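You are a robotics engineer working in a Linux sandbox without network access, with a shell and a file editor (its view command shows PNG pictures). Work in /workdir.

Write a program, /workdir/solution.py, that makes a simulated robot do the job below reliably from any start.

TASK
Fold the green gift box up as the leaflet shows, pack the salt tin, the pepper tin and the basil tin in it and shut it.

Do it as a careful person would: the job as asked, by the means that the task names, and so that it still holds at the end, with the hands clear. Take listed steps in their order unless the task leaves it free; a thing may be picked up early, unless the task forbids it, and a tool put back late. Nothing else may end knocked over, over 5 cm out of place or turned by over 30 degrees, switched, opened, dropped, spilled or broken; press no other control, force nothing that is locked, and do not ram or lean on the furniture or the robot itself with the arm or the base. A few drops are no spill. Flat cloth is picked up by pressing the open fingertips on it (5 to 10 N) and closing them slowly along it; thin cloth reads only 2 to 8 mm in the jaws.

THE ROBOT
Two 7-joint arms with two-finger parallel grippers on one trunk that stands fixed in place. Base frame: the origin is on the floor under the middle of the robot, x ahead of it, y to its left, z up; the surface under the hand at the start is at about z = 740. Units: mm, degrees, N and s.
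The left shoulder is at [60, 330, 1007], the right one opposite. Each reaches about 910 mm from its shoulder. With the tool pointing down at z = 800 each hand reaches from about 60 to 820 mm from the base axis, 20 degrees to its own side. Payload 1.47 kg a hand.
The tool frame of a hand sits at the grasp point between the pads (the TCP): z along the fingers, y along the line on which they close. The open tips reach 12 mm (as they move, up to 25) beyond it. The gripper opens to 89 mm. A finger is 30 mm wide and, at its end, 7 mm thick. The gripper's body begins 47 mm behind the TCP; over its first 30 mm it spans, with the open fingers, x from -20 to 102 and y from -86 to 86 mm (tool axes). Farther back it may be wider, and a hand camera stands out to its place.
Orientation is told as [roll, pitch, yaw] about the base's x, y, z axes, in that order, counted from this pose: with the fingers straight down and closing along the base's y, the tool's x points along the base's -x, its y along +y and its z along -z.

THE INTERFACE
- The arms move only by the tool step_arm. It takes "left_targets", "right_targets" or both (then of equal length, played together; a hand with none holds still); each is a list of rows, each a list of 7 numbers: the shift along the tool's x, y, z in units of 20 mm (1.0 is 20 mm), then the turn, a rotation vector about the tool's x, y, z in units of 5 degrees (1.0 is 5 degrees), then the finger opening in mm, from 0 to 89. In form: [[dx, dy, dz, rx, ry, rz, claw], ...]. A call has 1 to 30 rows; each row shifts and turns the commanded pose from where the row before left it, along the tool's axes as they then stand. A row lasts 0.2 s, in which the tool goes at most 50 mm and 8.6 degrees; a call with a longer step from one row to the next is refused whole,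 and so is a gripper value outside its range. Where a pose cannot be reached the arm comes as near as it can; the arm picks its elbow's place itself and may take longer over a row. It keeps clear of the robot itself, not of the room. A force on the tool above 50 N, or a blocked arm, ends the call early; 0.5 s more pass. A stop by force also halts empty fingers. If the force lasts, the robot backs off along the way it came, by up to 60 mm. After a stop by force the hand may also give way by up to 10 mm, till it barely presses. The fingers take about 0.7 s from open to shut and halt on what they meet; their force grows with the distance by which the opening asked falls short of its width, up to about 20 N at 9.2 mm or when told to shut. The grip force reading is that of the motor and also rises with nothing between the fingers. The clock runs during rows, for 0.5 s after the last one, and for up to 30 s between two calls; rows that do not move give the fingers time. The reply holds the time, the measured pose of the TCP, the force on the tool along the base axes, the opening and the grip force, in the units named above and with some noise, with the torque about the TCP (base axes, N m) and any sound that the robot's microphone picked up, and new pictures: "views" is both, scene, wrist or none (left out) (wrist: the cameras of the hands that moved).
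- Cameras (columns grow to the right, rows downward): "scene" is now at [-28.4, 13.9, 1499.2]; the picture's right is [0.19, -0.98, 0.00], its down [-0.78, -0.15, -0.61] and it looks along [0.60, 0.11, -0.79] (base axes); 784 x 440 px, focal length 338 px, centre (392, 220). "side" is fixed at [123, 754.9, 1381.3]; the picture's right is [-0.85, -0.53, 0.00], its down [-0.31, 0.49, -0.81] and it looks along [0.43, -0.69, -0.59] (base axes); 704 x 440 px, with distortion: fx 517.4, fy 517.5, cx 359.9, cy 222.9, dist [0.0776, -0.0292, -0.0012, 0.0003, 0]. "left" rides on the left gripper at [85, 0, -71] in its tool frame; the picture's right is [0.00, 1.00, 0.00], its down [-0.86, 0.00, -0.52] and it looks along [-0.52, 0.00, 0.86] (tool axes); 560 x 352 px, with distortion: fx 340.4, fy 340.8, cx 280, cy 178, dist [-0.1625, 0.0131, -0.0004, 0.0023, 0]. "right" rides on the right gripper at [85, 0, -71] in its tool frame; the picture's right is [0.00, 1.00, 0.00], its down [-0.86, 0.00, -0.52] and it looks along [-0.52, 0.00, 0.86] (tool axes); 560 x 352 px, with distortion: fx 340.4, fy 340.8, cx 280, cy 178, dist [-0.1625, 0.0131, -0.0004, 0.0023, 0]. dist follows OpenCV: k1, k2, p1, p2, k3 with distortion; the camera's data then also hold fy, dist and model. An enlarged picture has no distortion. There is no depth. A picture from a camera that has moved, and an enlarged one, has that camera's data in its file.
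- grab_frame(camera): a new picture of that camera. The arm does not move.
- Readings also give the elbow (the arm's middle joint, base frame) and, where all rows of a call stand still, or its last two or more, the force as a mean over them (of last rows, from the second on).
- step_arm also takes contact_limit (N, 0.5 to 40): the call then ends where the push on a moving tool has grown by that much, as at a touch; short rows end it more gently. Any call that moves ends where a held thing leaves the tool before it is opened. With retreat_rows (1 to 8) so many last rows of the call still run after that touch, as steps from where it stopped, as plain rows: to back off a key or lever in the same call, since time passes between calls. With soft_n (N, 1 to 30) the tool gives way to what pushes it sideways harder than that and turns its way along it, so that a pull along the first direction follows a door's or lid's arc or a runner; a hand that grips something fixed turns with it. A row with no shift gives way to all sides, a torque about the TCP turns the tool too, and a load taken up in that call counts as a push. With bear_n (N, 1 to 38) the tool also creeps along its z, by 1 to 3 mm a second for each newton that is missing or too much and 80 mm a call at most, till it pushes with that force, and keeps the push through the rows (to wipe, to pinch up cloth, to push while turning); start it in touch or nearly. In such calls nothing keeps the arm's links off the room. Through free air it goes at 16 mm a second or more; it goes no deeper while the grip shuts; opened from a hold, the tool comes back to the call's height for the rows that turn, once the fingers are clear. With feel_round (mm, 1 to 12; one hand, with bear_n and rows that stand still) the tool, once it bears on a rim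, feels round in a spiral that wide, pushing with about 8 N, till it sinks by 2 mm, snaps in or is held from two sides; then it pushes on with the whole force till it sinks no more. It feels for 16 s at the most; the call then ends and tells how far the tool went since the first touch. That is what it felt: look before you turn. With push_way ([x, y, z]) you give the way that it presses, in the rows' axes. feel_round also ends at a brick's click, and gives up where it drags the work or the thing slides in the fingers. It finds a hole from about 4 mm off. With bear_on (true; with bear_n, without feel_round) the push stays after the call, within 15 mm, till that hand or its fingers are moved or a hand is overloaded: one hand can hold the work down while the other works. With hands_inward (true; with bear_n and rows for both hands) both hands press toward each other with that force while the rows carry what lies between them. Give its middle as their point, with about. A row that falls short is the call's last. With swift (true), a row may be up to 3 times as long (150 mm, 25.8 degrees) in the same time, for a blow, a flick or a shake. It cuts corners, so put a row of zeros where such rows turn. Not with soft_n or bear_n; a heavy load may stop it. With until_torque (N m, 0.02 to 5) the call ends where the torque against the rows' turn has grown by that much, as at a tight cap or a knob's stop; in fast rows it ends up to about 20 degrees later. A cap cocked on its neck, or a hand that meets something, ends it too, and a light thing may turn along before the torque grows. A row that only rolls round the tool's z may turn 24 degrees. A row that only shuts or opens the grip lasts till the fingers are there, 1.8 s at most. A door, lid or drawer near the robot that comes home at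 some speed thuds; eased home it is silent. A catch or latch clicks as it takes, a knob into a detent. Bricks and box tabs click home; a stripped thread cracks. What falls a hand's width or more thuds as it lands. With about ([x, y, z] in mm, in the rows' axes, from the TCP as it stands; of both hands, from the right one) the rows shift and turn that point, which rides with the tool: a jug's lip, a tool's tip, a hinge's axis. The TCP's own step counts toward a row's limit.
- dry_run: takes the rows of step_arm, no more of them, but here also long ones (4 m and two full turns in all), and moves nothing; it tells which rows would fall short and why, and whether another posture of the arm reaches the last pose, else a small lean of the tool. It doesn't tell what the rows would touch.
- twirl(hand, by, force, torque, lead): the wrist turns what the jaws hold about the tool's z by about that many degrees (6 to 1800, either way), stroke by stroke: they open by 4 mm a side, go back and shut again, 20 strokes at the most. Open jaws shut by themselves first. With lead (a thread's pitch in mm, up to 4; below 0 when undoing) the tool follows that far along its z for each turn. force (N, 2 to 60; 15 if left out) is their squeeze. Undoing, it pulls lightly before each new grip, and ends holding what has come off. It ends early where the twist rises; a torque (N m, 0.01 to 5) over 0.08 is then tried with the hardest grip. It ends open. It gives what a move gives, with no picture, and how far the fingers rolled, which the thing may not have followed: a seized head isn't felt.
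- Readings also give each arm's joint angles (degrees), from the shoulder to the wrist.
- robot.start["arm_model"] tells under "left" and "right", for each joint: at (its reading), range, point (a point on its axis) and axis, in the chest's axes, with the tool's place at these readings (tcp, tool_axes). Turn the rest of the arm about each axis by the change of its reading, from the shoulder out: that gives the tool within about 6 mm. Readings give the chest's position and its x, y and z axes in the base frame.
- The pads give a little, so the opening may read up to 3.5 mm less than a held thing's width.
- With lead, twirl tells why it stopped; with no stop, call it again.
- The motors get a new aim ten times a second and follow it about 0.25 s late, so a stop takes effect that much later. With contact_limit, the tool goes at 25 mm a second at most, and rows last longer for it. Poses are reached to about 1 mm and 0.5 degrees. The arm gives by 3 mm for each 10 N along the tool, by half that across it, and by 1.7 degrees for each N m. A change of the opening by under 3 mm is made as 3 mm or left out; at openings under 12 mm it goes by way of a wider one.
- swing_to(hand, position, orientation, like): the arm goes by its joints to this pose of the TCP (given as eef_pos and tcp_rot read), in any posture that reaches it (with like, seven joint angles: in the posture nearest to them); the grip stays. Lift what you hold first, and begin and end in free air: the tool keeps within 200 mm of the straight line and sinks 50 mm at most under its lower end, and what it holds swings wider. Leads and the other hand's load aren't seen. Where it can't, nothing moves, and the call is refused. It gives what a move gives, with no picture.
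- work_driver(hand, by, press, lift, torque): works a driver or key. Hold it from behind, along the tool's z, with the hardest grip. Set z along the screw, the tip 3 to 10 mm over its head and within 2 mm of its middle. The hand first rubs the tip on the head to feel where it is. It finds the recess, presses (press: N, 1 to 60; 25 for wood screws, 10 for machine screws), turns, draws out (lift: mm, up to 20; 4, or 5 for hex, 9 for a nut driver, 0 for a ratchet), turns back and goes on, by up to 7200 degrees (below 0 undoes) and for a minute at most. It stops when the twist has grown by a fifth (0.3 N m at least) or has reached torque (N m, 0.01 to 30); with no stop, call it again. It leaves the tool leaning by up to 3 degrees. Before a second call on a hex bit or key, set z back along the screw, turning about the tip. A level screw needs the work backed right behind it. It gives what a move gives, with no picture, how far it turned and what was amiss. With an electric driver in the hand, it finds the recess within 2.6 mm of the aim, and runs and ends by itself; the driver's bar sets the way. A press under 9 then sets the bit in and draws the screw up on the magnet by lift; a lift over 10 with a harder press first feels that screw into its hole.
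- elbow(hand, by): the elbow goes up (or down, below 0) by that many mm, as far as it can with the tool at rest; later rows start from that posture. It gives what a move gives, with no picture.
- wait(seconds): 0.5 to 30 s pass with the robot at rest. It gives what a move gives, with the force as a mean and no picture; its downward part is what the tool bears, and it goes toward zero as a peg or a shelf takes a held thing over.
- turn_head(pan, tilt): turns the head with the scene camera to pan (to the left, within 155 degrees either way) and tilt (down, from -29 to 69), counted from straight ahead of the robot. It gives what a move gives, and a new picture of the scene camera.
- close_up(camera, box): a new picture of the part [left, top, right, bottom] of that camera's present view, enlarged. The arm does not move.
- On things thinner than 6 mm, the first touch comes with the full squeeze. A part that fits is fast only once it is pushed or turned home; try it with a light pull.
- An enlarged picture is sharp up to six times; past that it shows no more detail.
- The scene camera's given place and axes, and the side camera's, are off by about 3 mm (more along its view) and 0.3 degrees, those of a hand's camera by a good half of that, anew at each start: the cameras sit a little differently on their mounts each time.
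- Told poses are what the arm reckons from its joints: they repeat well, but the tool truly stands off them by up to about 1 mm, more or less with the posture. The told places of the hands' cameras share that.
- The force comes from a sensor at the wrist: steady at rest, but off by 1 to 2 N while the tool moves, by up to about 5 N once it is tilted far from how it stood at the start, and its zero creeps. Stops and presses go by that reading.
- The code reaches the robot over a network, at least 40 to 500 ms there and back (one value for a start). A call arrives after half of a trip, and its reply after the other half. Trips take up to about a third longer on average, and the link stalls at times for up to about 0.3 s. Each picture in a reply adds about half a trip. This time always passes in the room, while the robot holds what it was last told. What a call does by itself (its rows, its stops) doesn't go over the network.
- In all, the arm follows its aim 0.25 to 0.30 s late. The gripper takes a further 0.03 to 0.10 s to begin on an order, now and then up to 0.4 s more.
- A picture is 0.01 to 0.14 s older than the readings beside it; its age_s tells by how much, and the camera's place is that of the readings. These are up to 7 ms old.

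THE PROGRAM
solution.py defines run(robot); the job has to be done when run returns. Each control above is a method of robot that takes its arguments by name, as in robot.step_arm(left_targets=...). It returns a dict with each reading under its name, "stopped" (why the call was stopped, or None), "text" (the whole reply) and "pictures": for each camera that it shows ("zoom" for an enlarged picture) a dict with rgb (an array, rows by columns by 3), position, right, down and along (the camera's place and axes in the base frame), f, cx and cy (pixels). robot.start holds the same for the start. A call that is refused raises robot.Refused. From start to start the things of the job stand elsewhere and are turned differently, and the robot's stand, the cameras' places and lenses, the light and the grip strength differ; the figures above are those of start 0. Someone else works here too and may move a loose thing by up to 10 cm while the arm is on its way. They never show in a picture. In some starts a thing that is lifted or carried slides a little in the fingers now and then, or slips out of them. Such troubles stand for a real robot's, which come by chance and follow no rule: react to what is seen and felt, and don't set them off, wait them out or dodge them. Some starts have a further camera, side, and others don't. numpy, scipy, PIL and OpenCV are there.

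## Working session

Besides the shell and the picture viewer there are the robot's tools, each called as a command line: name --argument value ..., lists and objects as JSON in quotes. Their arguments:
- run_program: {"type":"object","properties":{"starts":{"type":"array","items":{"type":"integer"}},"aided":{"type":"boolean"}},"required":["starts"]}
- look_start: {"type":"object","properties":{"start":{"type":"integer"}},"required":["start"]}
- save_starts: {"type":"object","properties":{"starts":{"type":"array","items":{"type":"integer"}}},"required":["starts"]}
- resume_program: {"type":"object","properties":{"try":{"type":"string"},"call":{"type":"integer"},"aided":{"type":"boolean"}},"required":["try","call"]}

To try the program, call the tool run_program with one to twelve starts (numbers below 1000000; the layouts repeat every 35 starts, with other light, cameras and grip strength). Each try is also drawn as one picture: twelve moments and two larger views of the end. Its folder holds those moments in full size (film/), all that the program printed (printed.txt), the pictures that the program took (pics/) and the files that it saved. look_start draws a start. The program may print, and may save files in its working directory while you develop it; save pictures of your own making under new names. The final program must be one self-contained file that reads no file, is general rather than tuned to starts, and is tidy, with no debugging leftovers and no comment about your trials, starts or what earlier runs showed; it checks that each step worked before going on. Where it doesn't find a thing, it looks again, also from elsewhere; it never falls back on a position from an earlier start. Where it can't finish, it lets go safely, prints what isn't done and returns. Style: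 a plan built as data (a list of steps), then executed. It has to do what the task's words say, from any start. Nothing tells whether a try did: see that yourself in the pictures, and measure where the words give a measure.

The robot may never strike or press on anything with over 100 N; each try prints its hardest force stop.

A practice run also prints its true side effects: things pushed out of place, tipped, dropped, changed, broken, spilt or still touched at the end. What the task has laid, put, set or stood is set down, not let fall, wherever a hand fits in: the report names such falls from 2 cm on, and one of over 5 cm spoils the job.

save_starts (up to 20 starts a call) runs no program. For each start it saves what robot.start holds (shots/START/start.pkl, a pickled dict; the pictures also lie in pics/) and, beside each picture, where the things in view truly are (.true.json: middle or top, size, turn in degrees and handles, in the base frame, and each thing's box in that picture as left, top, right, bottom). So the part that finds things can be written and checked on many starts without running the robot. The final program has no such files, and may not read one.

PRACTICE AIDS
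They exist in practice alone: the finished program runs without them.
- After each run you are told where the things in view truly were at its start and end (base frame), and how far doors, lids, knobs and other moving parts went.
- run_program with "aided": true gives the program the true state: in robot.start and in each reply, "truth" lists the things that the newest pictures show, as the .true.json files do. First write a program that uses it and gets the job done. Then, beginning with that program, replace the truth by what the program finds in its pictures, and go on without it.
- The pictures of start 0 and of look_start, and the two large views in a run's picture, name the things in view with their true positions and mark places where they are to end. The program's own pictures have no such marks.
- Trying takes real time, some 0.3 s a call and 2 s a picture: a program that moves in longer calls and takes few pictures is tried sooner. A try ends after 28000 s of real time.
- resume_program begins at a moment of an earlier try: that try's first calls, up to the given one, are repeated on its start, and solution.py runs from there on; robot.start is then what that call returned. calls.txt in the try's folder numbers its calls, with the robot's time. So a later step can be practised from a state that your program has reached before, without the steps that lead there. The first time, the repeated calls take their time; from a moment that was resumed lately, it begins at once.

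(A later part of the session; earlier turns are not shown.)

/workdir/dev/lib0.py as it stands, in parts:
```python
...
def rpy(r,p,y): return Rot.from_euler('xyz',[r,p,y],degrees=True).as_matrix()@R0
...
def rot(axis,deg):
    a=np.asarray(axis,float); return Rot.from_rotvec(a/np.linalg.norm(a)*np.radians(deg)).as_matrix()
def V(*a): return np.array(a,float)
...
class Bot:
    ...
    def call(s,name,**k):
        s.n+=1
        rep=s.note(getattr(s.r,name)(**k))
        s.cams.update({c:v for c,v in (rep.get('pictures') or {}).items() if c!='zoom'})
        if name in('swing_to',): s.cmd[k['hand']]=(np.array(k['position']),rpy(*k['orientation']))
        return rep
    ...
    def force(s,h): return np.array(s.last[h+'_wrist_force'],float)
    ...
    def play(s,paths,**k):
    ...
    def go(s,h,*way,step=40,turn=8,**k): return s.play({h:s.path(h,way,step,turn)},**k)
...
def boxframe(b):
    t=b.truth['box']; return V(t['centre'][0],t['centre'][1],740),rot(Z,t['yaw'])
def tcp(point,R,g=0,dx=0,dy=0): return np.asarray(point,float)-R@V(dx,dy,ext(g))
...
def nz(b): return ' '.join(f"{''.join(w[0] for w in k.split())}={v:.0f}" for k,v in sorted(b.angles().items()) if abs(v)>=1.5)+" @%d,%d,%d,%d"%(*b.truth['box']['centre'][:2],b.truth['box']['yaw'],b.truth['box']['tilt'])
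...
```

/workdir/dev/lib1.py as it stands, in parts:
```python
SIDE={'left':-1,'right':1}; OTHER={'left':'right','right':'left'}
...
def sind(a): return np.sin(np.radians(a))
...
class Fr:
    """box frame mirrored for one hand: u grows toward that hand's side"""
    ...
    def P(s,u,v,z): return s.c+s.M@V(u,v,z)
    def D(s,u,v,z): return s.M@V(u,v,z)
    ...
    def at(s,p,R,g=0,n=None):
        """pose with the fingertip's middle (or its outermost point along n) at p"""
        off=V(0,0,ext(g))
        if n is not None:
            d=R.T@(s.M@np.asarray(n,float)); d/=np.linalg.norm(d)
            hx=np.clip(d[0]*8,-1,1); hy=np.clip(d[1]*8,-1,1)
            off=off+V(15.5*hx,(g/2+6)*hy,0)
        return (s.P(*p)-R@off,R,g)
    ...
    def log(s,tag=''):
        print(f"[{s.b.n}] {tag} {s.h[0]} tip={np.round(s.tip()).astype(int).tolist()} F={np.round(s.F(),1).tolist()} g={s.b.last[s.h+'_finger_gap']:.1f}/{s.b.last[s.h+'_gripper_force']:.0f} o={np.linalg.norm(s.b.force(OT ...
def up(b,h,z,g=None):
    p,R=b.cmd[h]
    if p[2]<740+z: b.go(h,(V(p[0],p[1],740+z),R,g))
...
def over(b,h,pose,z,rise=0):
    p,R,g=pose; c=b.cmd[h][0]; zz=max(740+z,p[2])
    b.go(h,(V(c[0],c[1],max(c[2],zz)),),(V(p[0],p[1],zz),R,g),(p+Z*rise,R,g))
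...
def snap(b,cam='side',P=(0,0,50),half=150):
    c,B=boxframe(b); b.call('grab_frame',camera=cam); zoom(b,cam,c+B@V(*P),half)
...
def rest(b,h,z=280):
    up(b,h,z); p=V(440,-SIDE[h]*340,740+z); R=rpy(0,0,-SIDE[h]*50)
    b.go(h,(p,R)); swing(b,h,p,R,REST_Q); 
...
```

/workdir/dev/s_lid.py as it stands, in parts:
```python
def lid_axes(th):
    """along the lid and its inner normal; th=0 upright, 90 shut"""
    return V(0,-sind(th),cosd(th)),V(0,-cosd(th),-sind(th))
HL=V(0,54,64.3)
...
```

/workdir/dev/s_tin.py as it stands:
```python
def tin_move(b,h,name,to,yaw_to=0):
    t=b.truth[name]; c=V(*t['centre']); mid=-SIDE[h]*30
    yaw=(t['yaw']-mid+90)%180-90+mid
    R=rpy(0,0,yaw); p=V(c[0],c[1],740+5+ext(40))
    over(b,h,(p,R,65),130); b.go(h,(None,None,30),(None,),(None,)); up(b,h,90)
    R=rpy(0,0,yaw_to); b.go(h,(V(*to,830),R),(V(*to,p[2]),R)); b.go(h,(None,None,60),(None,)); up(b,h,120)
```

resume_program --try "049_start2" --call 204 --aided true

```text
start 2: the program ran to its end; ended at 587 s after 53 calls; force stops 0; side effects: none; picture: runs/051_start2/film.png
truly, at the start (base frame, mm): green gift box middle [588.0, 30.0, 741.0], turned -173.0 degrees; salt tin middle [536.0, 240.0, 749.0], turned -74.0 degrees; green gift box inside top [589.0, 26.0, 743.0], turned -173.0 degrees; pepper tin middle [542.0, -304.0, 749.0], turned 0.0 degrees; basil tin middle [553.0, -385.0, 749.0], turned 28.0 degrees; green gift box right lid wing middle [509.0, -151.0, 741.0], turned to 0.0 degrees (shut 90.0, open 0.0); green gift box right front ear middle [470.0, 100.0, 741.0], turned to -0.0 degrees (shut 90.0, open 0.0); green gift box right back ear middle [490.0, -67.0, 741.0], turned to 0.0 degrees (shut 90.0, open 0.0); green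 gift box right outer wall middle [469.0, 15.0, 741.0], turned to -0.0 degrees (shut 90.0, open 0.0); green gift box right wall top middle [434.0, 11.0, 741.0], turned to 0.0 degrees (shut 90.0, open 0.0); green gift box front wall middle [578.0, 114.0, 741.0], turned to 0.0 degrees (shut 90.0, open 0.0); green gift box right inner wall middle [400.0, 7.0, 741.0], turned to 0.0 degrees (shut 90.0, open 0.0); green gift box lid middle [609.0, -139.0, 741.0], turned to -0.0 degrees (shut 90.0, open 0.0); green gift box tuck flap middle [619.0, -218.0, 741.0], turned to -0.0 degrees (shut 90.0, open 0.0); green gift box back wall middle [599.0, -55.0, 741.0], turned to -0.0 degrees (shut 90.0, open 0.0); green gift box left front ear middle [686.0, 126.0, 741.0], turned to -0.0 degrees (shut 90.0, open 0.0)
truly, at the end (base frame, mm): green gift box middle [488.0, 5.0, 741.0], turned -89.0 degrees; salt tin middle [650.0, 221.0, 749.0], turned -180.0 degrees; green gift box inside top [492.0, 5.0, 743.0], turned -89.0 degrees; pepper tin middle [542.0, -304.0, 749.0], turned 0.0 degrees; basil tin middle [553.0, -385.0, 749.0], turned 28.0 degrees; green gift box left lid wing middle [532.0, 83.0, 862.0], turned to 88.9 degrees (shut 90.0, open 0.0); green gift box right lid wing middle [536.0, -72.0, 862.0], turned to 87.9 degrees (shut 90.0, open 0.0); green gift box left wall top middle [485.0, 90.0, 804.0], turned to 93.3 degrees (shut 90.0, open 0.0); green gift box right wall top middle [490.0, -80.0, 805.0], turned to 87.8 degrees (shut 90.0, open 0.0); green gift box left outer wall middle [485.0, 93.0, 773.0], turned to 89.6 degrees (shut 90.0, open 0.0); green gift box left inner wall middle [486.0, 86.0, 773.0], turned to 86.0 degrees (shut 90.0, open 0.0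); green gift box right outer wall middle [490.0, -84.0, 773.0], turned to 89.6 degrees (shut 90.0, open 0.0); green gift box right inner wall middle [490.0, -77.0, 774.0], turned to 91.6 degrees (shut 90.0, open 0.0); green gift box tuck flap middle [552.0, 6.0, 925.0], turned to 61.3 degrees (shut 90.0, open 0.0); green gift box right back ear middle [520.0, -80.0, 771.0], turned to 89.5 degrees (shut 90.0, open 0.0); green gift box lid middle [556.0, 6.0, 855.0], turned to -17.3 degrees (shut 90.0, open 0.0)
truly, parts that move: green gift box right lid wing turns from 90 (shut) to 0 (open) degrees: 0 at the start, -0.3 to 148.2 on the way, 87.9 at the end; green gift box right front ear turns from 90 (shut) to 0 (open) degrees: -0 at the start, -0 to -0 on the way, -0 at the end; green gift box right back ear turns from 90 (shut) to 0 (open) degrees: 0 at the start, 0 to 89.5 on the way, 89.5 at the end; green gift box right outer wall turns from 90 (shut) to 0 (open) degrees: -0 at the start, -0 to 89.6 on the way, 89.6 at the end; green gift box right wall top turns from 90 (shut) to 0 (open) degrees: 0 at the start, 0 to 87.8 on the way, 87.8 at the end; green gift box front wall turns from 90 (shut) to 0 (open) degrees: 0 at the start, 0 to 89.8 on the way, 89.8 at the end; green gift box right inner wall turns from 90 (shut) to 0 (open) degrees: 0 at the start, 0 to 91.6 on the way, 91.6 at the end; green gift box lid turns from 90 (shut) to 0 (open) degrees: -0 at the start, -18.2 to -0 on the way, -17.3 at the end
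93 low=90 lwt=86 l=-15 rbe=90 riw=92 rlw=148 rwt=88 @483,0,-88,0
[12] off r tip=[161, 42, 131] F=[0.4, -0.1, 0.0] g=0.0/23 o=1|bw=90 fw=90 liw=93 low=90 lwt=86 l=-16 rbe=90 riw=92 rlw=88 rwt=88 @482,0,-88,0
   SHORT ['left hand (row 1: the arm is stretched; short by 20.0 mm and 0.0 degrees)']
bw=90 fw=90 liw=93 low=90 lwt=86 l=-16 rbe=90 riw=92 rlw=88 row=90 rwt=88 @482,0,-88,0
   SHORT ['right hand(row 11: the arm is stretched; short by 23.0 mm and 3.0 degrees)']
[24] tuck r tip=[15, 80, 154] F=[0.4, 0.2, -0.2] g=2.9/25 o=1|bw=90 fw=90 liw=93 low=90 lwt=86 l=-15 rbe=90 riw=92 rlw=88 row=90 rwt=88 @482,0,-88,0
     q [56, 52, -51, 61, 40, 98, -80]
[27] wing 38 l tip=[108, 55, 126] F=[0.4, 1.6, -0.7] g=0.0/22 o=2|bw=90 fw=90 liw=93 llw=36 low=90 lwt=86 l=-16 rbe=90 riw=92 rlw=88 row=90 rwt=88 @481,0,-87,0
[28] wing 98 l tip=[73, 28, 134] F=[1.6, 0.1, -0.5] g=0.0/23 o=2|bw=90 fw=90 liw=93 llw=97 low=90 lwt=86 l=-16 rbe=90 riw=92 rlw=88 row=90 rwt=88 @482,0,-88,0
[29] wing 148 l tip=[45, 43, 130] F=[1.8, -1.7, 0.4] g=0.0/23 o=2|bw=90 fw=90 liw=93 llw=150 low=90 lwt=86 l=-16 rbe=90 riw=92 rlw=88 row=90 rwt=88 @483,0,-88,0
[30] dwell l tip=[45, 44, 129] F=[1.3, -1.6, 0.3] g=0.0/23 o=2|bw=90 fw=90 liw=93 llw=150 low=90 lwt=86 l=-16 rbe=90 riw=92 rlw=88 row=90 rwt=88 @483,0,-88,0
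[32] off l tip=[161, 41, 130] F=[-0.4, -0.5, -0.3] g=0.0/22 o=0|bw=90 fw=90 liw=93 llw=89 low=90 lwt=86 l=-16 rbe=90 riw=92 rlw=88 row=90 rwt=88 @482,1,-88,0
[35] holder l tip=[76, -22, 69] F=[1.8, -5.4, 17.2] g=0.0/23 o=1|bw=90 fw=90 liw=93 llw=89 low=90 lwt=88 l=-15 rbe=90 riw=92 rlw=88 row=90 rwt=88 @482,1,-88,0
[37] tuck 40 r tip=[15, 76, 182] F=[0.1, -0.9, 2.3] g=2.9/26 o=20|bw=89 fw=90 liw=90 llw=89 low=90 lwt=90 l=-14 rbe=90 riw=92 rlw=88 row=90 rwt=88 tf=37 @484,1,-88,0
     q [103, 33, -75, 113, 30, 40, -76]
[38] tuck 80 r tip=[15, 76, 173] F=[-0.7, -1.1, 3.5] g=3.2/25 o=18|bw=89 fw=90 liw=90 llw=89 low=90 lwt=91 l=-18 rbe=90 riw=92 rlw=88 row=90 rwt=88 tf=78 @485,1,-88,0
     q [115, 46, -70, 136, 40, -12, -68]
[39] tuck 118 r tip=[15, 77, 164] F=[-0.9, -4.3, 11.7] g=4.8/26 o=17|bw=88 fw=90 liw=85 llw=89 low=90 lwt=95 l=-15 rbe=90 riw=92 rlw=88 row=90 rwt=88 tf=108 @489,2,-88,0
     q [111, 82, -59, 131, 62, -38, -50]
[43] off r tip=[15, 36, 215] F=[-0.1, -0.5, -0.2] g=40.1/0 o=19|bw=91 fw=90 liw=86 llw=89 low=90 lwt=94 l=-17 rbe=90 riw=92 rlw=88 row=90 rwt=88 tf=61 @488,2,-89,0
bw=91 fw=90 liw=86 llw=89 low=90 lwt=93 l=-17 rbe=90 riw=92 rlw=88 row=90 rwt=88 tf=61 @488,5,-89,0
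```

```bash
cd /workdir; ls runs/051_start2/pics | tail; tail -5 runs/051_start2/calls.txt
```

```text
254_scene.json
254_scene.png
275_scene.json
275_scene.png
308_scene.json
308_scene.png
309_zoom.json
309_zoom.png
253 583.4 s step_arm
254 585.5 s step_arm
255 586.5 s swing_to
256 586.7 s grab_frame
257 587.0 s close_up
```

View /workdir/runs/051_start2/film.png

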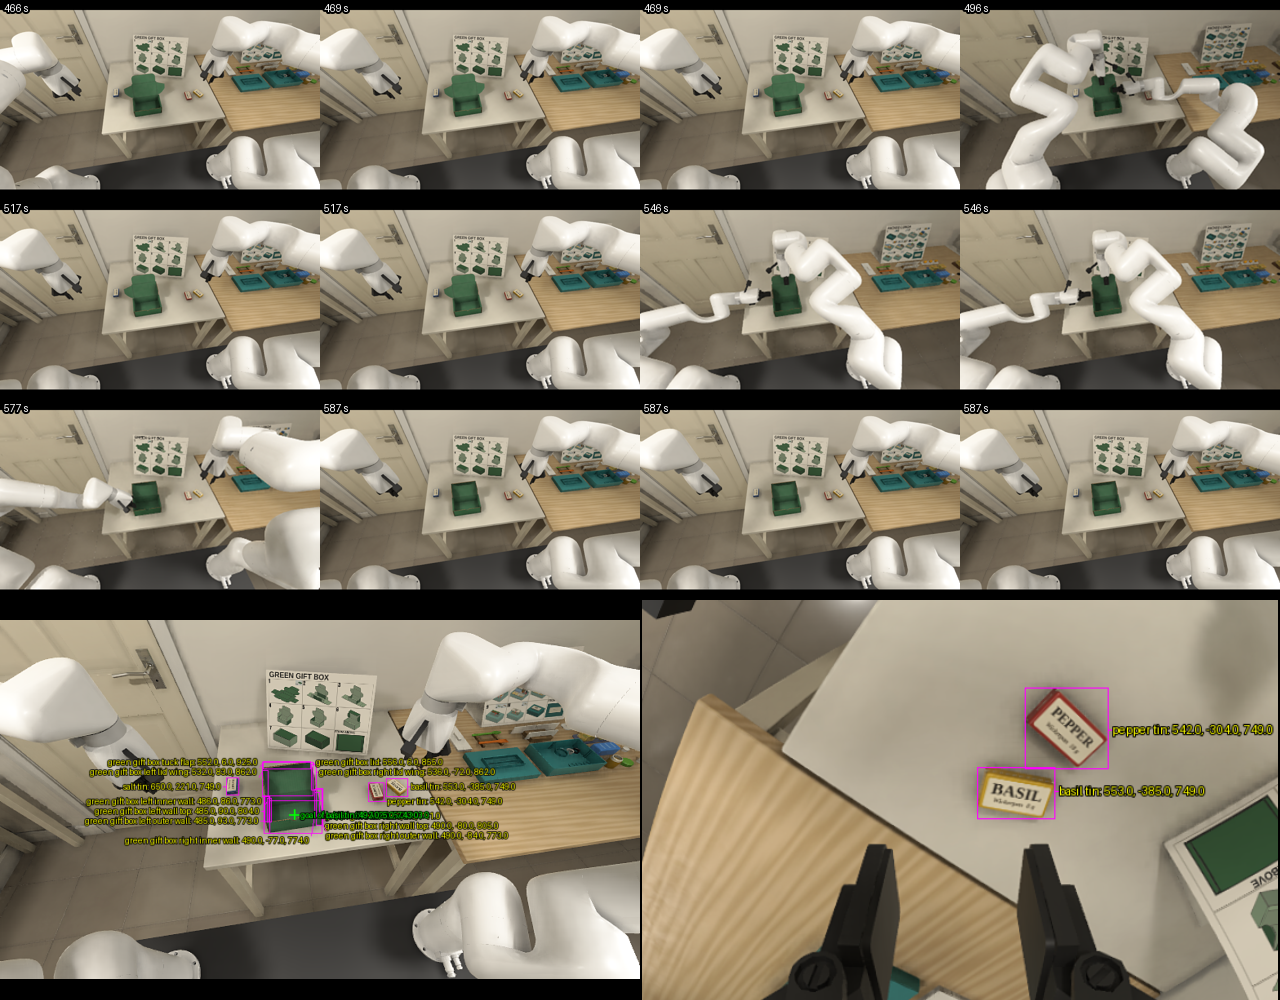

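View /workdir/runs/051_start2/pics/309_zoom.png

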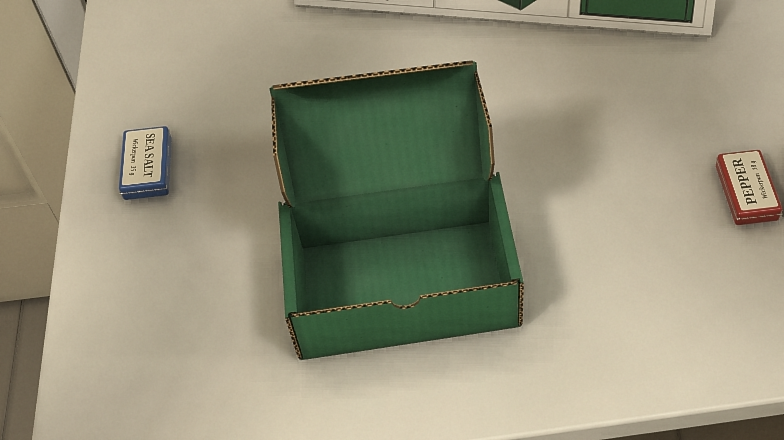

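View /workdir/pics/leaf.png

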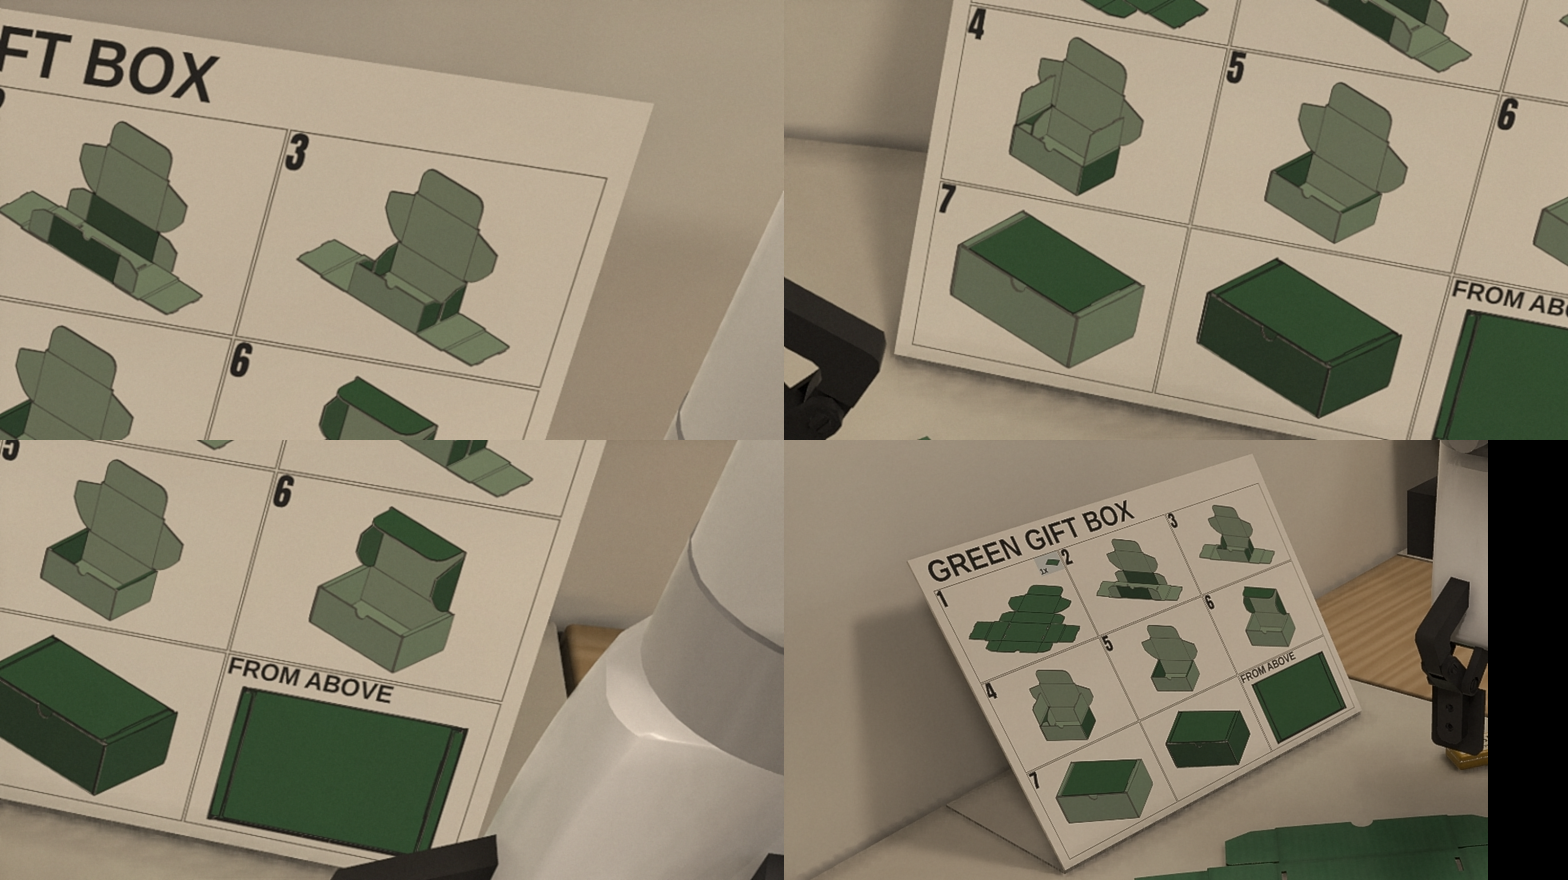

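```bash
cd /workdir; cat >> dev/s_tin.py <<'EOF'
def tin_pick(b,h,name,lean=12):
    t=b.truth[name]; c=V(*t['centre']); mid=-SIDE[h]*60
    yaw=(t['yaw']-mid+90)%180-90+mid
    R=rot(Z,yaw)@rpy(0,-lean,0); p=tcp(V(c[0],c[1],740+3+16*sind(lean)),R,40)
    over(b,h,(p,R,65),130); F0=b.force(h); b.go(h,(None,None,30),(None,),(None,)); up(b,h,130); b.call('wait',seconds=.6)
    print(name,b.last[h+'_finger_gap'],b.force(h)-F0)
def tin_put(b,h,cB,u,v=2,lean=12,side=0):
    f=Fr(b,h,cB); R=f.R(0,-side,-lean); p=tcp(f.P(u,v,2.6+3+16*sind(lean)),R,40)
    b.go(h,(p+f.D(0,-25,100),R)); b.go(h,(p+Z*8,),step=20); b.go(h,(p-Z*2,),contact_limit=2); f.log('put')
    b.go(h,(None,None,46),(None,),(None,)); b.go(h,(p+Z*25,),step=12); b.go(h,(p+f.D(0,-25,100),)); f.log('up')
def tin_push(b,h,cB,u0,u1,v=2,lean=12):
    f=Fr(b,h,cB); R=f.R(0,0,-lean); P=lambda u,z:f.at((u+6.5,v,z),R,0)
    b.go(h,P(u0,110)); b.go(h,P(u0,12),step=20); f.log('down'); b.go(h,P(u1,12),step=8); f.log('pushed'); b.go(h,P(u1+4,12),P(u1+4,110))
def tins(b):
    c,B=boxframe(b)
    print([(k[:4],np.round((V(*t['centre'])-c)@B).tolist(),round(t['yaw'])) for k,t in b.truth.items() if 'tin' in k])
EOF
cat > dev/e28.py <<'EOF'
def look(b): b.call('grab_frame',camera='scene'); print(nz(b)); return boxframe(b)
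def run(robot):
    b=Bot(robot); cB=look(b); L,R='left','right'
    tin_pick(b,L,'salt tin'); tin_put(b,L,cB,30); rest(b,L); cB=look(b); tins(b)
    tin_pick(b,R,'pepper tin'); tin_put(b,R,cB,24); tin_push(b,R,cB,50,14); rest(b,R); cB=look(b); tins(b)
    tin_pick(b,R,'basil tin'); tin_put(b,R,cB,43); rest(b,R); cB=look(b); tins(b)
    snap(b,'scene',(0,0,60),170); print(nz(b))
EOF
cat dev/lib0.py dev/lib1.py dev/s_*.py dev/e28.py > solution.py
```

```text
(no output)
```

resume_program --try "051_start2" --call 255 --aided true

```text
start 2: the program crashed; ended at 621 s after 21 calls; force stops 1, the hardest at 50 N; side effects: gb pepper is still touched; gift box right roll is still touched; picture: runs/052_start2/film.png
truly, at the start (base frame, mm): green gift box middle [588.0, 30.0, 741.0], turned -173.0 degrees; salt tin middle [536.0, 240.0, 749.0], turned -74.0 degrees; green gift box inside top [589.0, 26.0, 743.0], turned -173.0 degrees; pepper tin middle [542.0, -304.0, 749.0], turned 0.0 degrees; basil tin middle [553.0, -385.0, 749.0], turned 28.0 degrees; green gift box right lid wing middle [509.0, -151.0, 741.0], turned to 0.0 degrees (shut 90.0, open 0.0); green gift box right front ear middle [470.0, 100.0, 741.0], turned to -0.0 degrees (shut 90.0, open 0.0); green gift box right back ear middle [490.0, -67.0, 741.0], turned to 0.0 degrees (shut 90.0, open 0.0); green gift box right outer wall middle [469.0, 15.0, 741.0], turned to -0.0 degrees (shut 90.0, open 0.0); green gift box right wall top middle [434.0, 11.0, 741.0], turned to 0.0 degrees (shut 90.0, open 0.0); green gift box front wall middle [578.0, 114.0, 741.0], turned to 0.0 degrees (shut 90.0, open 0.0); green gift box right inner wall middle [400.0, 7.0,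 741.0], turned to 0.0 degrees (shut 90.0, open 0.0); green gift box lid middle [609.0, -139.0, 741.0], turned to -0.0 degrees (shut 90.0, open 0.0); green gift box tuck flap middle [619.0, -218.0, 741.0], turned to -0.0 degrees (shut 90.0, open 0.0); green gift box back wall middle [599.0, -55.0, 741.0], turned to -0.0 degrees (shut 90.0, open 0.0); green gift box left front ear middle [686.0, 126.0, 741.0], turned to -0.0 degrees (shut 90.0, open 0.0)
truly, at the end (base frame, mm): green gift box middle [488.0, -26.0, 741.0], turned -88.0 degrees; salt tin middle [451.0, 83.0, 749.0], turned -177.0 degrees; green gift box inside top [492.0, -26.0, 743.0], turned -88.0 degrees; pepper tin middle [476.0, -78.0, 801.0], turned -2.0 degrees; basil tin middle [553.0, -385.0, 749.0], turned 28.0 degrees; green gift box right wall top middle [491.0, -111.0, 804.0], turned to 93.2 degrees (shut 90.0, open 0.0); green gift box right inner wall middle [491.0, -107.0, 773.0], turned to 86.2 degrees (shut 90.0, open 0.0); green gift box right outer wall middle [491.0, -115.0, 773.0], turned to 89.6 degrees (shut 90.0, open 0.0); green gift box right back ear middle [522.0, -110.0, 772.0], turned to 89.5 degrees (shut 90.0, open 0.0); green gift box front wall middle [434.0, -28.0, 773.0], turned to 90.6 degrees (shut 90.0, open 0.0); green gift box right lid wing middle [537.0, -102.0, 861.0], turned to 87.9 degrees (shut 90.0, open 0.0); green gift box back wall middle [542.0, -24.0, 773.0], turned to 89.5 degrees (shut 90.0, open 0.0); green gift box lid middle [556.0, -24.0, 855.0], turned to -14.3 degrees (shut 90.0, open 0.0); green gift box left wall top middle [485.0, 59.0, 804.0], turned to 93.2 degrees (shut 90.0, open 0.0); green gift box tuck flap middle [549.0, -24.0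, 925.0], turned to 60.7 degrees (shut 90.0, open 0.0); green gift box left inner wall middle [485.0, 55.0, 773.0], turned to 86.1 degrees (shut 90.0, open 0.0)
truly, parts that move: green gift box right lid wing turns from 90 (shut) to 0 (open) degrees: 0 at the start, -0.3 to 148.2 on the way, 87.9 at the end; green gift box right front ear turns from 90 (shut) to 0 (open) degrees: -0 at the start, -0 to -0 on the way, -0 at the end; green gift box right back ear turns from 90 (shut) to 0 (open) degrees: 0 at the start, 0 to 89.5 on the way, 89.5 at the end; green gift box right outer wall turns from 90 (shut) to 0 (open) degrees: -0 at the start, -0 to 89.6 on the way, 89.6 at the end; green gift box right wall top turns from 90 (shut) to 0 (open) degrees: 0 at the start, 0 to 93.2 on the way, 93.2 at the end; green gift box front wall turns from 90 (shut) to 0 (open) degrees: 0 at the start, 0 to 90.6 on the way, 90.6 at the end; green gift box right inner wall turns from 90 (shut) to 0 (open) degrees: 0 at the start, 0 to 91.6 on the way, 86.2 at the end; green gift box lid turns from 90 (shut) to 0 (open) degrees: -0 at the start, -18.2 to -0 on the way, -14.3 at the end
fw=90 liw=86 llw=89 low=90 lwt=93 l=-17 rbe=90 riw=92 rlw=88 row=90 rwt=88 tf=61 @488,5,-89,0
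salt tin 40.1 [ 0.1 -0.1 -0.8]
[8] put l tip=[21, 6, 38] F=[0.5, -2.5, 5.0] g=40.1/24 o=0|bw=89 fw=90 liw=86 llw=88 low=90 lwt=93 l=-10 rbe=90 riw=92 rlw=88 row=90 rwt=88 tf=61 @485,-54,-93,2
[11] up l tip=[30, -23, 110] F=[-0.3, -0.4, -0.5] g=45.6/0 o=1|bw=89 fw=90 liw=86 llw=78 low=90 lwt=93 l=-14 rbe=90 riw=92 rlw=88 row=90 rwt=88 tf=61 @484,-56,-92,0
bw=89 fw=90 liw=86 llw=78 low=90 lwt=93 l=-14 rbe=90 riw=92 rlw=88 row=90 rwt=88 tf=61 @484,-56,-92,0
[('salt', [-117.0, -33.0, 9.0], 170), ('pepp', [246.0, 67.0, 9.0], 0), ('basi', [326.0, 80.0, 9.0], 28)]
pepper tin 40.1 [ 0.2 -0.6 -0.6]
Traceback (most recent call last):
  File "solution.py", line 450, in run
    tin_pick(b,R,'pepper tin'); tin_put(b,R,cB,24); tin_push(b,R,cB,50,14); rest(b,R); cB=look(b); tins(b)
                                ~~~~~~~^^^^^^^^^^^
  File "solution.py", line 438, in tin_put
    b.go(h,(p+f.D(0,-25,100),R)); b.go(h,(p+Z*8,),step=20); b.go(h,(p-Z*2,),contact_limit=2); f.log('put')
                                  ~~~~^^^^^^^^^^^^^^^^^^^^
  File "solution.py", line 69, in go
    def go(s,h,*way,step=40,turn=8,**k): return s.play({h:s.path(h,way,step,turn)},**k)
                                                ~~~~~~^^^^^^^^^^^^^^^^^^^^^^^^^^^^^^^^^
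  File "solution.py", line 60, in play
    if rep['stopped'] and 'as much as was asked' not in rep['stopped'] and 'held thing' not in rep['stopped']: raise RuntimeError(rep['stopped'])
                                                                                                               ^^^^^^^^^^^^^^^^^^^^^^^^^^^^^^^^^^
RuntimeError: stopped in row 5 (right hand): the force on the tool passed its limit at 50 N (the readings are from after the stop); the commanded pose is now the measured one
```

```bash
cd /workdir; python - <<'EOF'
s=open('dev/s_tin.py').read()
s=s.replace("b.go(h,(p+f.D(0,-25,100),R)); b.go(h,(p+Z*8,),step=20)","b.go(h,(p+f.D(210-u,-25,80),R),(p+f.D(0,-25,80),)); b.go(h,(p+f.D(0,-3,45),),(p+Z*8,),step=20)")
s=s.replace("b.go(h,(p+Z*25,),step=12); b.go(h,(p+f.D(0,-25,100),)); f.log('up')","b.go(h,(p+Z*25,),step=12); b.go(h,(p+f.D(0,-3,45),),(p+f.D(0,-25,80),)); f.log('up')")
s=s.replace("b.go(h,P(u0,110)); b.go(h,P(u0,12),step=20)","b.go(h,(P(u0,85)[0]+f.D(0,-20,0),R,0)); b.go(h,P(u0,50),P(u0,12),step=20)").replace("b.go(h,P(u1+4,12),P(u1+4,110))","b.go(h,P(u1+4,12),P(u1+4,50),(P(u1,85)[0]+f.D(0,-20,0),))")
s+='''
def leave(b,h,cB):
    f=Fr(b,h,cB); b.go(h,(b.cmd[h][0]+f.D(150,-20,20),)); rest(b,h)
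'''
open('dev/s_tin.py','w').write(s)
s=open('dev/e28.py').read()
s=s.replace("rest(b,L)","leave(b,L,cB)").replace("rest(b,R)","leave(b,R,cB)")
open('dev/e28.py','w').write(s)
EOF
cat dev/lib0.py dev/lib1.py dev/s_*.py dev/e28.py > solution.py
```

```text
(no output)
```

resume_program --try "051_start2" --call 255 --aided true

```text
start 2: the program ran to its end; ended at 669 s after 52 calls; force stops 0; side effects: none; picture: runs/053_start2/film.png
truly, at the start (base frame, mm): green gift box middle [588.0, 30.0, 741.0], turned -173.0 degrees; salt tin middle [536.0, 240.0, 749.0], turned -74.0 degrees; green gift box inside top [589.0, 26.0, 743.0], turned -173.0 degrees; pepper tin middle [542.0, -304.0, 749.0], turned 0.0 degrees; basil tin middle [553.0, -385.0, 749.0], turned 28.0 degrees; green gift box right lid wing middle [509.0, -151.0, 741.0], turned to 0.0 degrees (shut 90.0, open 0.0); green gift box right front ear middle [470.0, 100.0, 741.0], turned to -0.0 degrees (shut 90.0, open 0.0); green gift box right back ear middle [490.0, -67.0, 741.0], turned to 0.0 degrees (shut 90.0, open 0.0); green gift box right outer wall middle [469.0, 15.0, 741.0], turned to -0.0 degrees (shut 90.0, open 0.0); green gift box right wall top middle [434.0, 11.0, 741.0], turned to 0.0 degrees (shut 90.0, open 0.0); green gift box front wall middle [578.0, 114.0, 741.0], turned to 0.0 degrees (shut 90.0, open 0.0); green gift box right inner wall middle [400.0, 7.0, 741.0], turned to 0.0 degrees (shut 90.0, open 0.0); green gift box lid middle [609.0, -139.0, 741.0], turned to -0.0 degrees (shut 90.0, open 0.0); green gift box tuck flap middle [619.0, -218.0, 741.0], turned to -0.0 degrees (shut 90.0, open 0.0); green gift box back wall middle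 [599.0, -55.0, 741.0], turned to -0.0 degrees (shut 90.0, open 0.0); green gift box left front ear middle [686.0, 126.0, 741.0], turned to -0.0 degrees (shut 90.0, open 0.0)
truly, at the end (base frame, mm): green gift box middle [487.0, 1.0, 741.0], turned -89.0 degrees; salt tin middle [490.0, 55.0, 752.0], turned 180.0 degrees; green gift box inside top [491.0, 1.0, 743.0], turned -89.0 degrees; pepper tin middle [489.0, 15.0, 752.0], turned 0.0 degrees; basil tin middle [489.0, -37.0, 752.0], turned 1.0 degrees; green gift box left lid wing middle [531.0, 80.0, 862.0], turned to 88.8 degrees (shut 90.0, open 0.0); green gift box right lid wing middle [535.0, -76.0, 862.0], turned to 87.8 degrees (shut 90.0, open 0.0); green gift box left wall top middle [485.0, 86.0, 804.0], turned to 93.3 degrees (shut 90.0, open 0.0); green gift box right wall top middle [489.0, -84.0, 805.0], turned to 88.7 degrees (shut 90.0, open 0.0); green gift box left outer wall middle [485.0, 90.0, 773.0], turned to 89.6 degrees (shut 90.0, open 0.0); green gift box right outer wall middle [489.0, -87.0, 773.0], turned to 89.6 degrees (shut 90.0, open 0.0); green gift box left inner wall middle [485.0, 83.0, 773.0], turned to 86.1 degrees (shut 90.0, open 0.0); green gift box right inner wall middle [489.0, -80.0, 774.0], turned to 90.6 degrees (shut 90.0, open 0.0); green gift box tuck flap middle [551.0, 3.0, 925.0], turned to 61.2 degrees (shut 90.0, open 0.0); green gift box lid middle [555.0, 3.0, 855.0], turned to -17.3 degrees (shut 90.0, open 0.0); green gift box front wall middle [433.0, 0.0, 773.0], turned to 89.8 degrees (shut 90.0, open 0.0)
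truly, parts that move: green gift box right lid wing turns from 90 (shut) to 0 (open) degrees: 0 at the start, 0 to 87.9 on the way, 87.8 at the end; green gift box right front ear turns from 90 (shut) to 0 (open) degrees: -0 at the start, -0 to -0 on the way, -0 at the end; green gift box right back ear turns from 90 (shut) to 0 (open) degrees: 0 at the start, 0 to 0 on the way, 0 at the end; green gift box right outer wall turns from 90 (shut) to 0 (open) degrees: -0 at the start, -0 to 89.6 on the way, 89.6 at the end; green gift box right wall top turns from 90 (shut) to 0 (open) degrees: 0 at the start, 0 to 88.8 on the way, 88.7 at the end; green gift box front wall turns from 90 (shut) to 0 (open) degrees: 0 at the start, 0 to 89.8 on the way, 89.8 at the end; green gift box right inner wall turns from 90 (shut) to 0 (open) degrees: 0 at the start, 0 to 91.7 on the way, 90.6 at the end; green gift box lid turns from 90 (shut) to 0 (open) degrees: -0 at the start, -17.3 to -0 on the way, -17.3 at the end
fw=90 liw=86 llw=89 low=90 lwt=93 l=-17 riw=92 rlw=88 row=90 rwt=88 tf=61 @488,5,-89,0
salt tin 40.1 [ 0.1 -0.1 -0.8]
[8] put l tip=[30, 2, 10] F=[-0.9, -0.5, 0.0] g=40.1/25 o=0|bw=91 fw=90 liw=86 llw=89 low=90 lwt=93 l=-17 riw=92 rlw=88 row=90 rwt=88 tf=61 @488,5,-89,0
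[11] up l tip=[31, -24, 90] F=[-0.4, -0.4, -0.4] g=46.0/0 o=0|bw=91 fw=90 liw=86 llw=89 low=90 lwt=93 l=-17 riw=92 rlw=88 row=90 rwt=88 tf=61 @487,7,-89,0
bw=91 fw=90 liw=86 llw=89 low=90 lwt=93 l=-17 riw=92 rlw=88 row=90 rwt=88 tf=61 @487,7,-89,0
[('salt', [-30.0, 3.0, 12.0], -179), ('pepp', [312.0, 50.0, 9.0], 0), ('basi', [393.0, 59.0, 9.0], 28)]
pepper tin 40.1 [ 0.1  0.1 -0.7]
[23] put r tip=[25, 1, 8] F=[0.1, 0.3, 0.2] g=40.1/25 o=1|bw=91 fw=90 liw=86 llw=89 low=90 lwt=93 l=-17 riw=92 rlw=88 row=90 rwt=88 tf=61 @487,7,-89,0
[26] up r tip=[23, -23, 90] F=[0.2, -0.1, -0.5] g=46.0/0 o=1|bw=91 fw=90 liw=86 llw=89 low=90 lwt=93 l=-17 riw=92 rlw=88 row=90 rwt=88 tf=61 @487,7,-89,0
[28] down r tip=[55, 3, 14] F=[0.4, -1.5, 5.2] g=0.0/23 o=1|bw=91 fw=90 liw=86 llw=89 low=90 lwt=93 l=-17 riw=92 rlw=88 row=90 rwt=88 tf=61 @487,7,-89,0
[29] pushed r tip=[20, 4, 13] F=[1.7, -0.0, 5.7] g=0.0/22 o=1|bw=91 fw=90 liw=86 llw=89 low=90 lwt=93 l=-17 riw=92 rlw=88 row=90 rwt=88 tf=61 @487,7,-89,0
bw=91 fw=90 liw=86 llw=89 low=90 lwt=93 l=-17 riw=92 rlw=88 row=90 rwt=88 tf=61 @487,7,-89,0
[('salt', [-48.0, 4.0, 12.0], -179), ('pepp', [-6.0, 2.0, 12.0], 1), ('basi', [393.0, 59.0, 9.0], 28)]
basil tin 40.1 [ 0.   0.1 -0.1]
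[42] put r tip=[43, 2, 18] F=[-0.0, -0.2, -0.5] g=40.1/25 o=1|bw=91 fw=90 liw=86 llw=89 low=90 lwt=93 l=-17 riw=91 rlw=88 row=90 rwt=89 tf=61 @487,4,-89,0
[45] up r tip=[43, -23, 90] F=[0.1, -0.1, -0.3] g=46.0/0 o=1|bw=91 fw=90 liw=86 llw=89 low=90 lwt=93 l=-17 riw=91 rlw=88 row=90 rwt=89 tf=61 @487,1,-89,0
bw=91 fw=90 liw=86 llw=89 low=90 lwt=93 l=-17 riw=91 rlw=88 row=90 rwt=89 tf=61 @487,1,-89,0
[('salt', [-54.0, 4.0, 12.0], 180), ('pepp', [-14.0, 2.0, 12.0], 0), ('basi', [38.0, 1.0, 12.0], 1)]
bw=91 fw=90 liw=86 llw=89 low=90 lwt=93 l=-17 riw=91 rlw=88 row=90 rwt=89 tf=61 @487,1,-89,0
```

```bash
cd /workdir; tail -3 runs/053_start2/calls.txt; cat >> dev/s_lid.py <<'EOF'
def lid_push(f,th,r=88,u=45):
    l,n=lid_axes(th); R=f.R(90,40,0)
    return f.at(HL+X*u+l*r-n*1.3,R,0,n=n)
def tuck_push(f,th,t,r=36,u=30):
    l,_=lid_axes(th); e,n=lid_axes(th+t); R=f.R(60,35,-25)
    return f.at(HL+X*u+l*105+e*r-n*1.3,R,0,n=n)
def shut(b,A,B,cB):
    fa,fb=Fr(b,A,cB),Fr(b,B,cB)
    s=lid_push(fa,-30); over(b,A,(s[0]+fa.D(90,0,30),s[1],0),230); b.go(A,s)
    for tt in (range(-30,1,6),range(6,31,6),(36,42,48)):
        b.go(A,*[lid_push(fa,th) for th in tt],step=12); fa.log(f'lid {tt[-1]}')
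    over(b,B,tuck_push(fb,48,30),200)
    for tt in (range(35,86,10),range(92,117,6)):
        b.go(B,*[tuck_push(fb,48,t) for t in tt],step=12); fb.log(f'tuck {tt[-1]}')
    for tt in ((51,54,57),(60,63,66)):
        b.play({A:[lid_push(fa,th) for th in tt],B:[tuck_push(fb,th,np.interp(th,[57,66],[116,110]),np.interp(th,[48,66],[36,26])) for th in tt]}); fa.log(f'lid {tt[-1]}')
    b.go(B,(b.cmd[B][0]+fb.D(10,-30,15),),(b.cmd[B][0]+fb.D(120,-60,90),)); fa.log('alone')
    for tt in ((70,74,78),(81,84,87),(89,90,91)):
        b.go(A,*[lid_push(fa,th) for th in tt],step=12); fa.log(f'lid {tt[-1]}')
    b.call('wait',seconds=3); b.go(A,*[lid_push(fa,th) for th in (88,84,78,70,60)],step=12); fa.log('off')
EOF
cat > dev/e29.py <<'EOF'
def look(b): b.call('grab_frame',camera='scene'); print(nz(b)); return boxframe(b)
def run(robot):
    b=Bot(robot); cB=look(b); L,R='left','right'
    shut(b,L,R,cB); rest(b,R); rest(b,L); b.call('wait',seconds=20)
    snap(b,'scene',(0,0,60),170); print(nz(b))
EOF
cat dev/lib0.py dev/lib1.py dev/s_*.py dev/e29.py > solution.py
```

```text
305 668.0 s grab_frame
306 668.3 s grab_frame
307 668.6 s close_up
```

resume_program --try "053_start2" --call 305 --aided true

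```text
start 2: the program crashed; ended at 691 s after 13 calls; force stops 1, the hardest at 59 N; side effects: gift box lid is still touched; picture: runs/054_start2/film.png
truly, at the start (base frame, mm): green gift box middle [588.0, 30.0, 741.0], turned -173.0 degrees; salt tin middle [536.0, 240.0, 749.0], turned -74.0 degrees; green gift box inside top [589.0, 26.0, 743.0], turned -173.0 degrees; pepper tin middle [542.0, -304.0, 749.0], turned 0.0 degrees; basil tin middle [553.0, -385.0, 749.0], turned 28.0 degrees; green gift box right lid wing middle [509.0, -151.0, 741.0], turned to 0.0 degrees (shut 90.0, open 0.0); green gift box right front ear middle [470.0, 100.0, 741.0], turned to -0.0 degrees (shut 90.0, open 0.0); green gift box right back ear middle [490.0, -67.0, 741.0], turned to 0.0 degrees (shut 90.0, open 0.0); green gift box right outer wall middle [469.0, 15.0, 741.0], turned to -0.0 degrees (shut 90.0, open 0.0); green gift box right wall top middle [434.0, 11.0, 741.0], turned to 0.0 degrees (shut 90.0, open 0.0); green gift box front wall middle [578.0, 114.0, 741.0], turned to 0.0 degrees (shut 90.0, open 0.0); green gift box right inner wall middle [400.0, 7.0, 741.0], turned to 0.0 degrees (shut 90.0, open 0.0); green gift box lid middle [609.0, -139.0, 741.0], turned to -0.0 degrees (shut 90.0, open 0.0); green gift box tuck flap middle [619.0, -218.0, 741.0], turned to -0.0 degrees (shut 90.0, open 0.0); green gift box back wall middle [599.0, -55.0, 741.0], turned to -0.0 degrees (shut 90.0, open 0.0); green gift box left front ear middle [686.0, 126.0, 741.0], turned to -0.0 degrees (shut 90.0, open 0.0)
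truly, at the end (base frame, mm): green gift box middle [417.0, -28.0, 741.0], turned -57.0 degrees; salt tin middle [391.0, 18.0, 752.0], turned -150.0 degrees; green gift box inside top [420.0, -26.0, 743.0], turned -57.0 degrees; pepper tin middle [411.0, -19.0, 752.0], turned 30.0 degrees; basil tin middle [437.0, -65.0, 752.0], turned 31.0 degrees; green gift box lid middle [470.0, 6.0, 856.0], turned to -12.7 degrees (shut 90.0, open 0.0); green gift box tuck flap middle [461.0, 0.0, 925.0], turned to 61.4 degrees (shut 90.0, open 0.0); green gift box left lid wing middle [409.0, 59.0, 861.0], turned to 88.6 degrees (shut 90.0, open 0.0); green gift box back wall middle [462.0, 1.0, 773.0], turned to 91.2 degrees (shut 90.0, open 0.0); green gift box right lid wing middle [493.0, -72.0, 861.0], turned to 87.6 degrees (shut 90.0, open 0.0); green gift box left wall top middle [371.0, 43.0, 804.0], turned to 93.2 degrees (shut 90.0, open 0.0); green gift box left inner wall middle [373.0, 40.0, 773.0], turned to 86.1 degrees (shut 90.0, open 0.0); green gift box left outer wall middle [369.0, 46.0, 773.0], turned to 89.6 degrees (shut 90.0, open 0.0); green gift box right wall top middle [463.0, -100.0, 805.0], turned to 88.7 degrees (shut 90.0, open 0.0); green gift box front wall middle [371.0, -58.0, 773.0], turned to 89.8 degrees (shut 90.0, open 0.0); green gift box right inner wall middle [461.0, -97.0, 774.0], turned to 90.7 degrees (shut 90.0, open 0.0)
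truly, parts that move: green gift box right lid wing turns from 90 (shut) to 0 (open) degrees: 0 at the start, 0 to 87.9 on the way, 87.6 at the end; green gift box right front ear turns from 90 (shut) to 0 (open) degrees: -0 at the start, -0 to -0 on the way, -0 at the end; green gift box right back ear turns from 90 (shut) to 0 (open) degrees: 0 at the start, 0 to 0 on the way, 0 at the end; green gift box right outer wall turns from 90 (shut) to 0 (open) degrees: -0 at the start, -0 to 89.6 on the way, 89.6 at the end; green gift box right wall top turns from 90 (shut) to 0 (open) degrees: 0 at the start, 0 to 88.8 on the way, 88.7 at the end; green gift box front wall turns from 90 (shut) to 0 (open) degrees: 0 at the start, 0 to 89.8 on the way, 89.8 at the end; green gift box right inner wall turns from 90 (shut) to 0 (open) degrees: 0 at the start, 0 to 91.7 on the way, 90.7 at the end; green gift box lid turns from 90 (shut) to 0 (open) degrees: -0 at the start, -17.3 to -0 on the way, -12.7 at the end
=89 tf=61 @487,1,-89,0
[4] lid 0 l tip=[45, 61, 152] F=[-0.1, 0.2, -0.9] g=0.0/24 o=0|bw=91 fw=90 liw=86 llw=89 low=90 lwt=93 l=-10 riw=91 rlw=88 rwt=89 tf=61 @470,1,-82,0
[5] lid 30 l tip=[33, 17, 152] F=[0.0, 0.0, -0.9] g=0.0/23 o=0|bw=91 fw=90 liw=86 llw=89 low=90 lwt=93 l=-7 riw=91 rlw=88 rwt=89 tf=61 @433,-8,-78,0
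[6] lid 48 l tip=[33, -4, 136] F=[-0.7, 0.7, 3.9] g=0.0/23 o=1|bw=91 fw=90 liw=86 llw=89 low=90 lwt=93 l=-4 riw=91 rlw=88 rwt=89 tf=63 @421,-10,-75,0
[8] tuck 85 r tip=[21, -64, 112] F=[0.5, -0.7, 0.7] g=0.0/22 o=1|bw=91 fw=90 liw=86 llw=89 low=90 lwt=93 l=-8 riw=91 rlw=88 rwt=89 tf=85 @418,-16,-70,0
[9] tuck 116 r tip=[21, -50, 100] F=[0.3, -0.2, -0.4] g=0.0/22 o=1|bw=90 fw=90 liw=86 llw=89 low=90 lwt=93 l=-14 riw=91 rlw=88 rwt=89 tf=62 @417,-27,-58,0
[10] lid 57 l tip=[33, -10, 129] F=[0.9, 1.1, 9.1] g=0.0/22 o=0|bw=91 fw=90 liw=86 llw=89 low=90 lwt=93 l=-13 riw=91 rlw=88 rwt=89 tf=68 @417,-27,-58,0
[11] lid 66 l tip=[33, -11, 128] F=[1.2, 6.1, 29.4] g=0.0/22 o=0|bw=91 fw=90 liw=86 llw=89 low=90 lwt=93 l=-14 riw=91 rlw=88 rwt=89 tf=69 @417,-27,-58,0
[12] alone l tip=[35, -13, 126] F=[5.4, 3.1, 28.8] g=0.0/23 o=1|bw=91 fw=90 liw=86 llw=89 low=90 lwt=93 l=-13 riw=91 rlw=88 rwt=89 tf=69 @417,-28,-58,0
Traceback (most recent call last):
  File "solution.py", line 472, in run
    shut(b,L,R,cB); rest(b,R); rest(b,L); b.call('wait',seconds=20)
    ~~~~^^^^^^^^^^
  File "solution.py", line 356, in shut
    b.go(A,*[lid_push(fa,th) for th in tt],step=12); fa.log(f'lid {tt[-1]}')
    ~~~~^^^^^^^^^^^^^^^^^^^^^^^^^^^^^^^^^^^^^^^^^^^
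  File "solution.py", line 69, in go
    def go(s,h,*way,step=40,turn=8,**k): return s.play({h:s.path(h,way,step,turn)},**k)
                                                ~~~~~~^^^^^^^^^^^^^^^^^^^^^^^^^^^^^^^^^
  File "solution.py", line 60, in play
    if rep['stopped'] and 'as much as was asked' not in rep['stopped'] and 'held thing' not in rep['stopped']: raise RuntimeError(rep['stopped'])
                                                                                                               ^^^^^^^^^^^^^^^^^^^^^^^^^^^^^^^^^^
RuntimeError: stopped in row 3 (left hand): the force on the tool passed its limit at 59 N (the readings are from after the stop); the commanded pose is now the measured one
```

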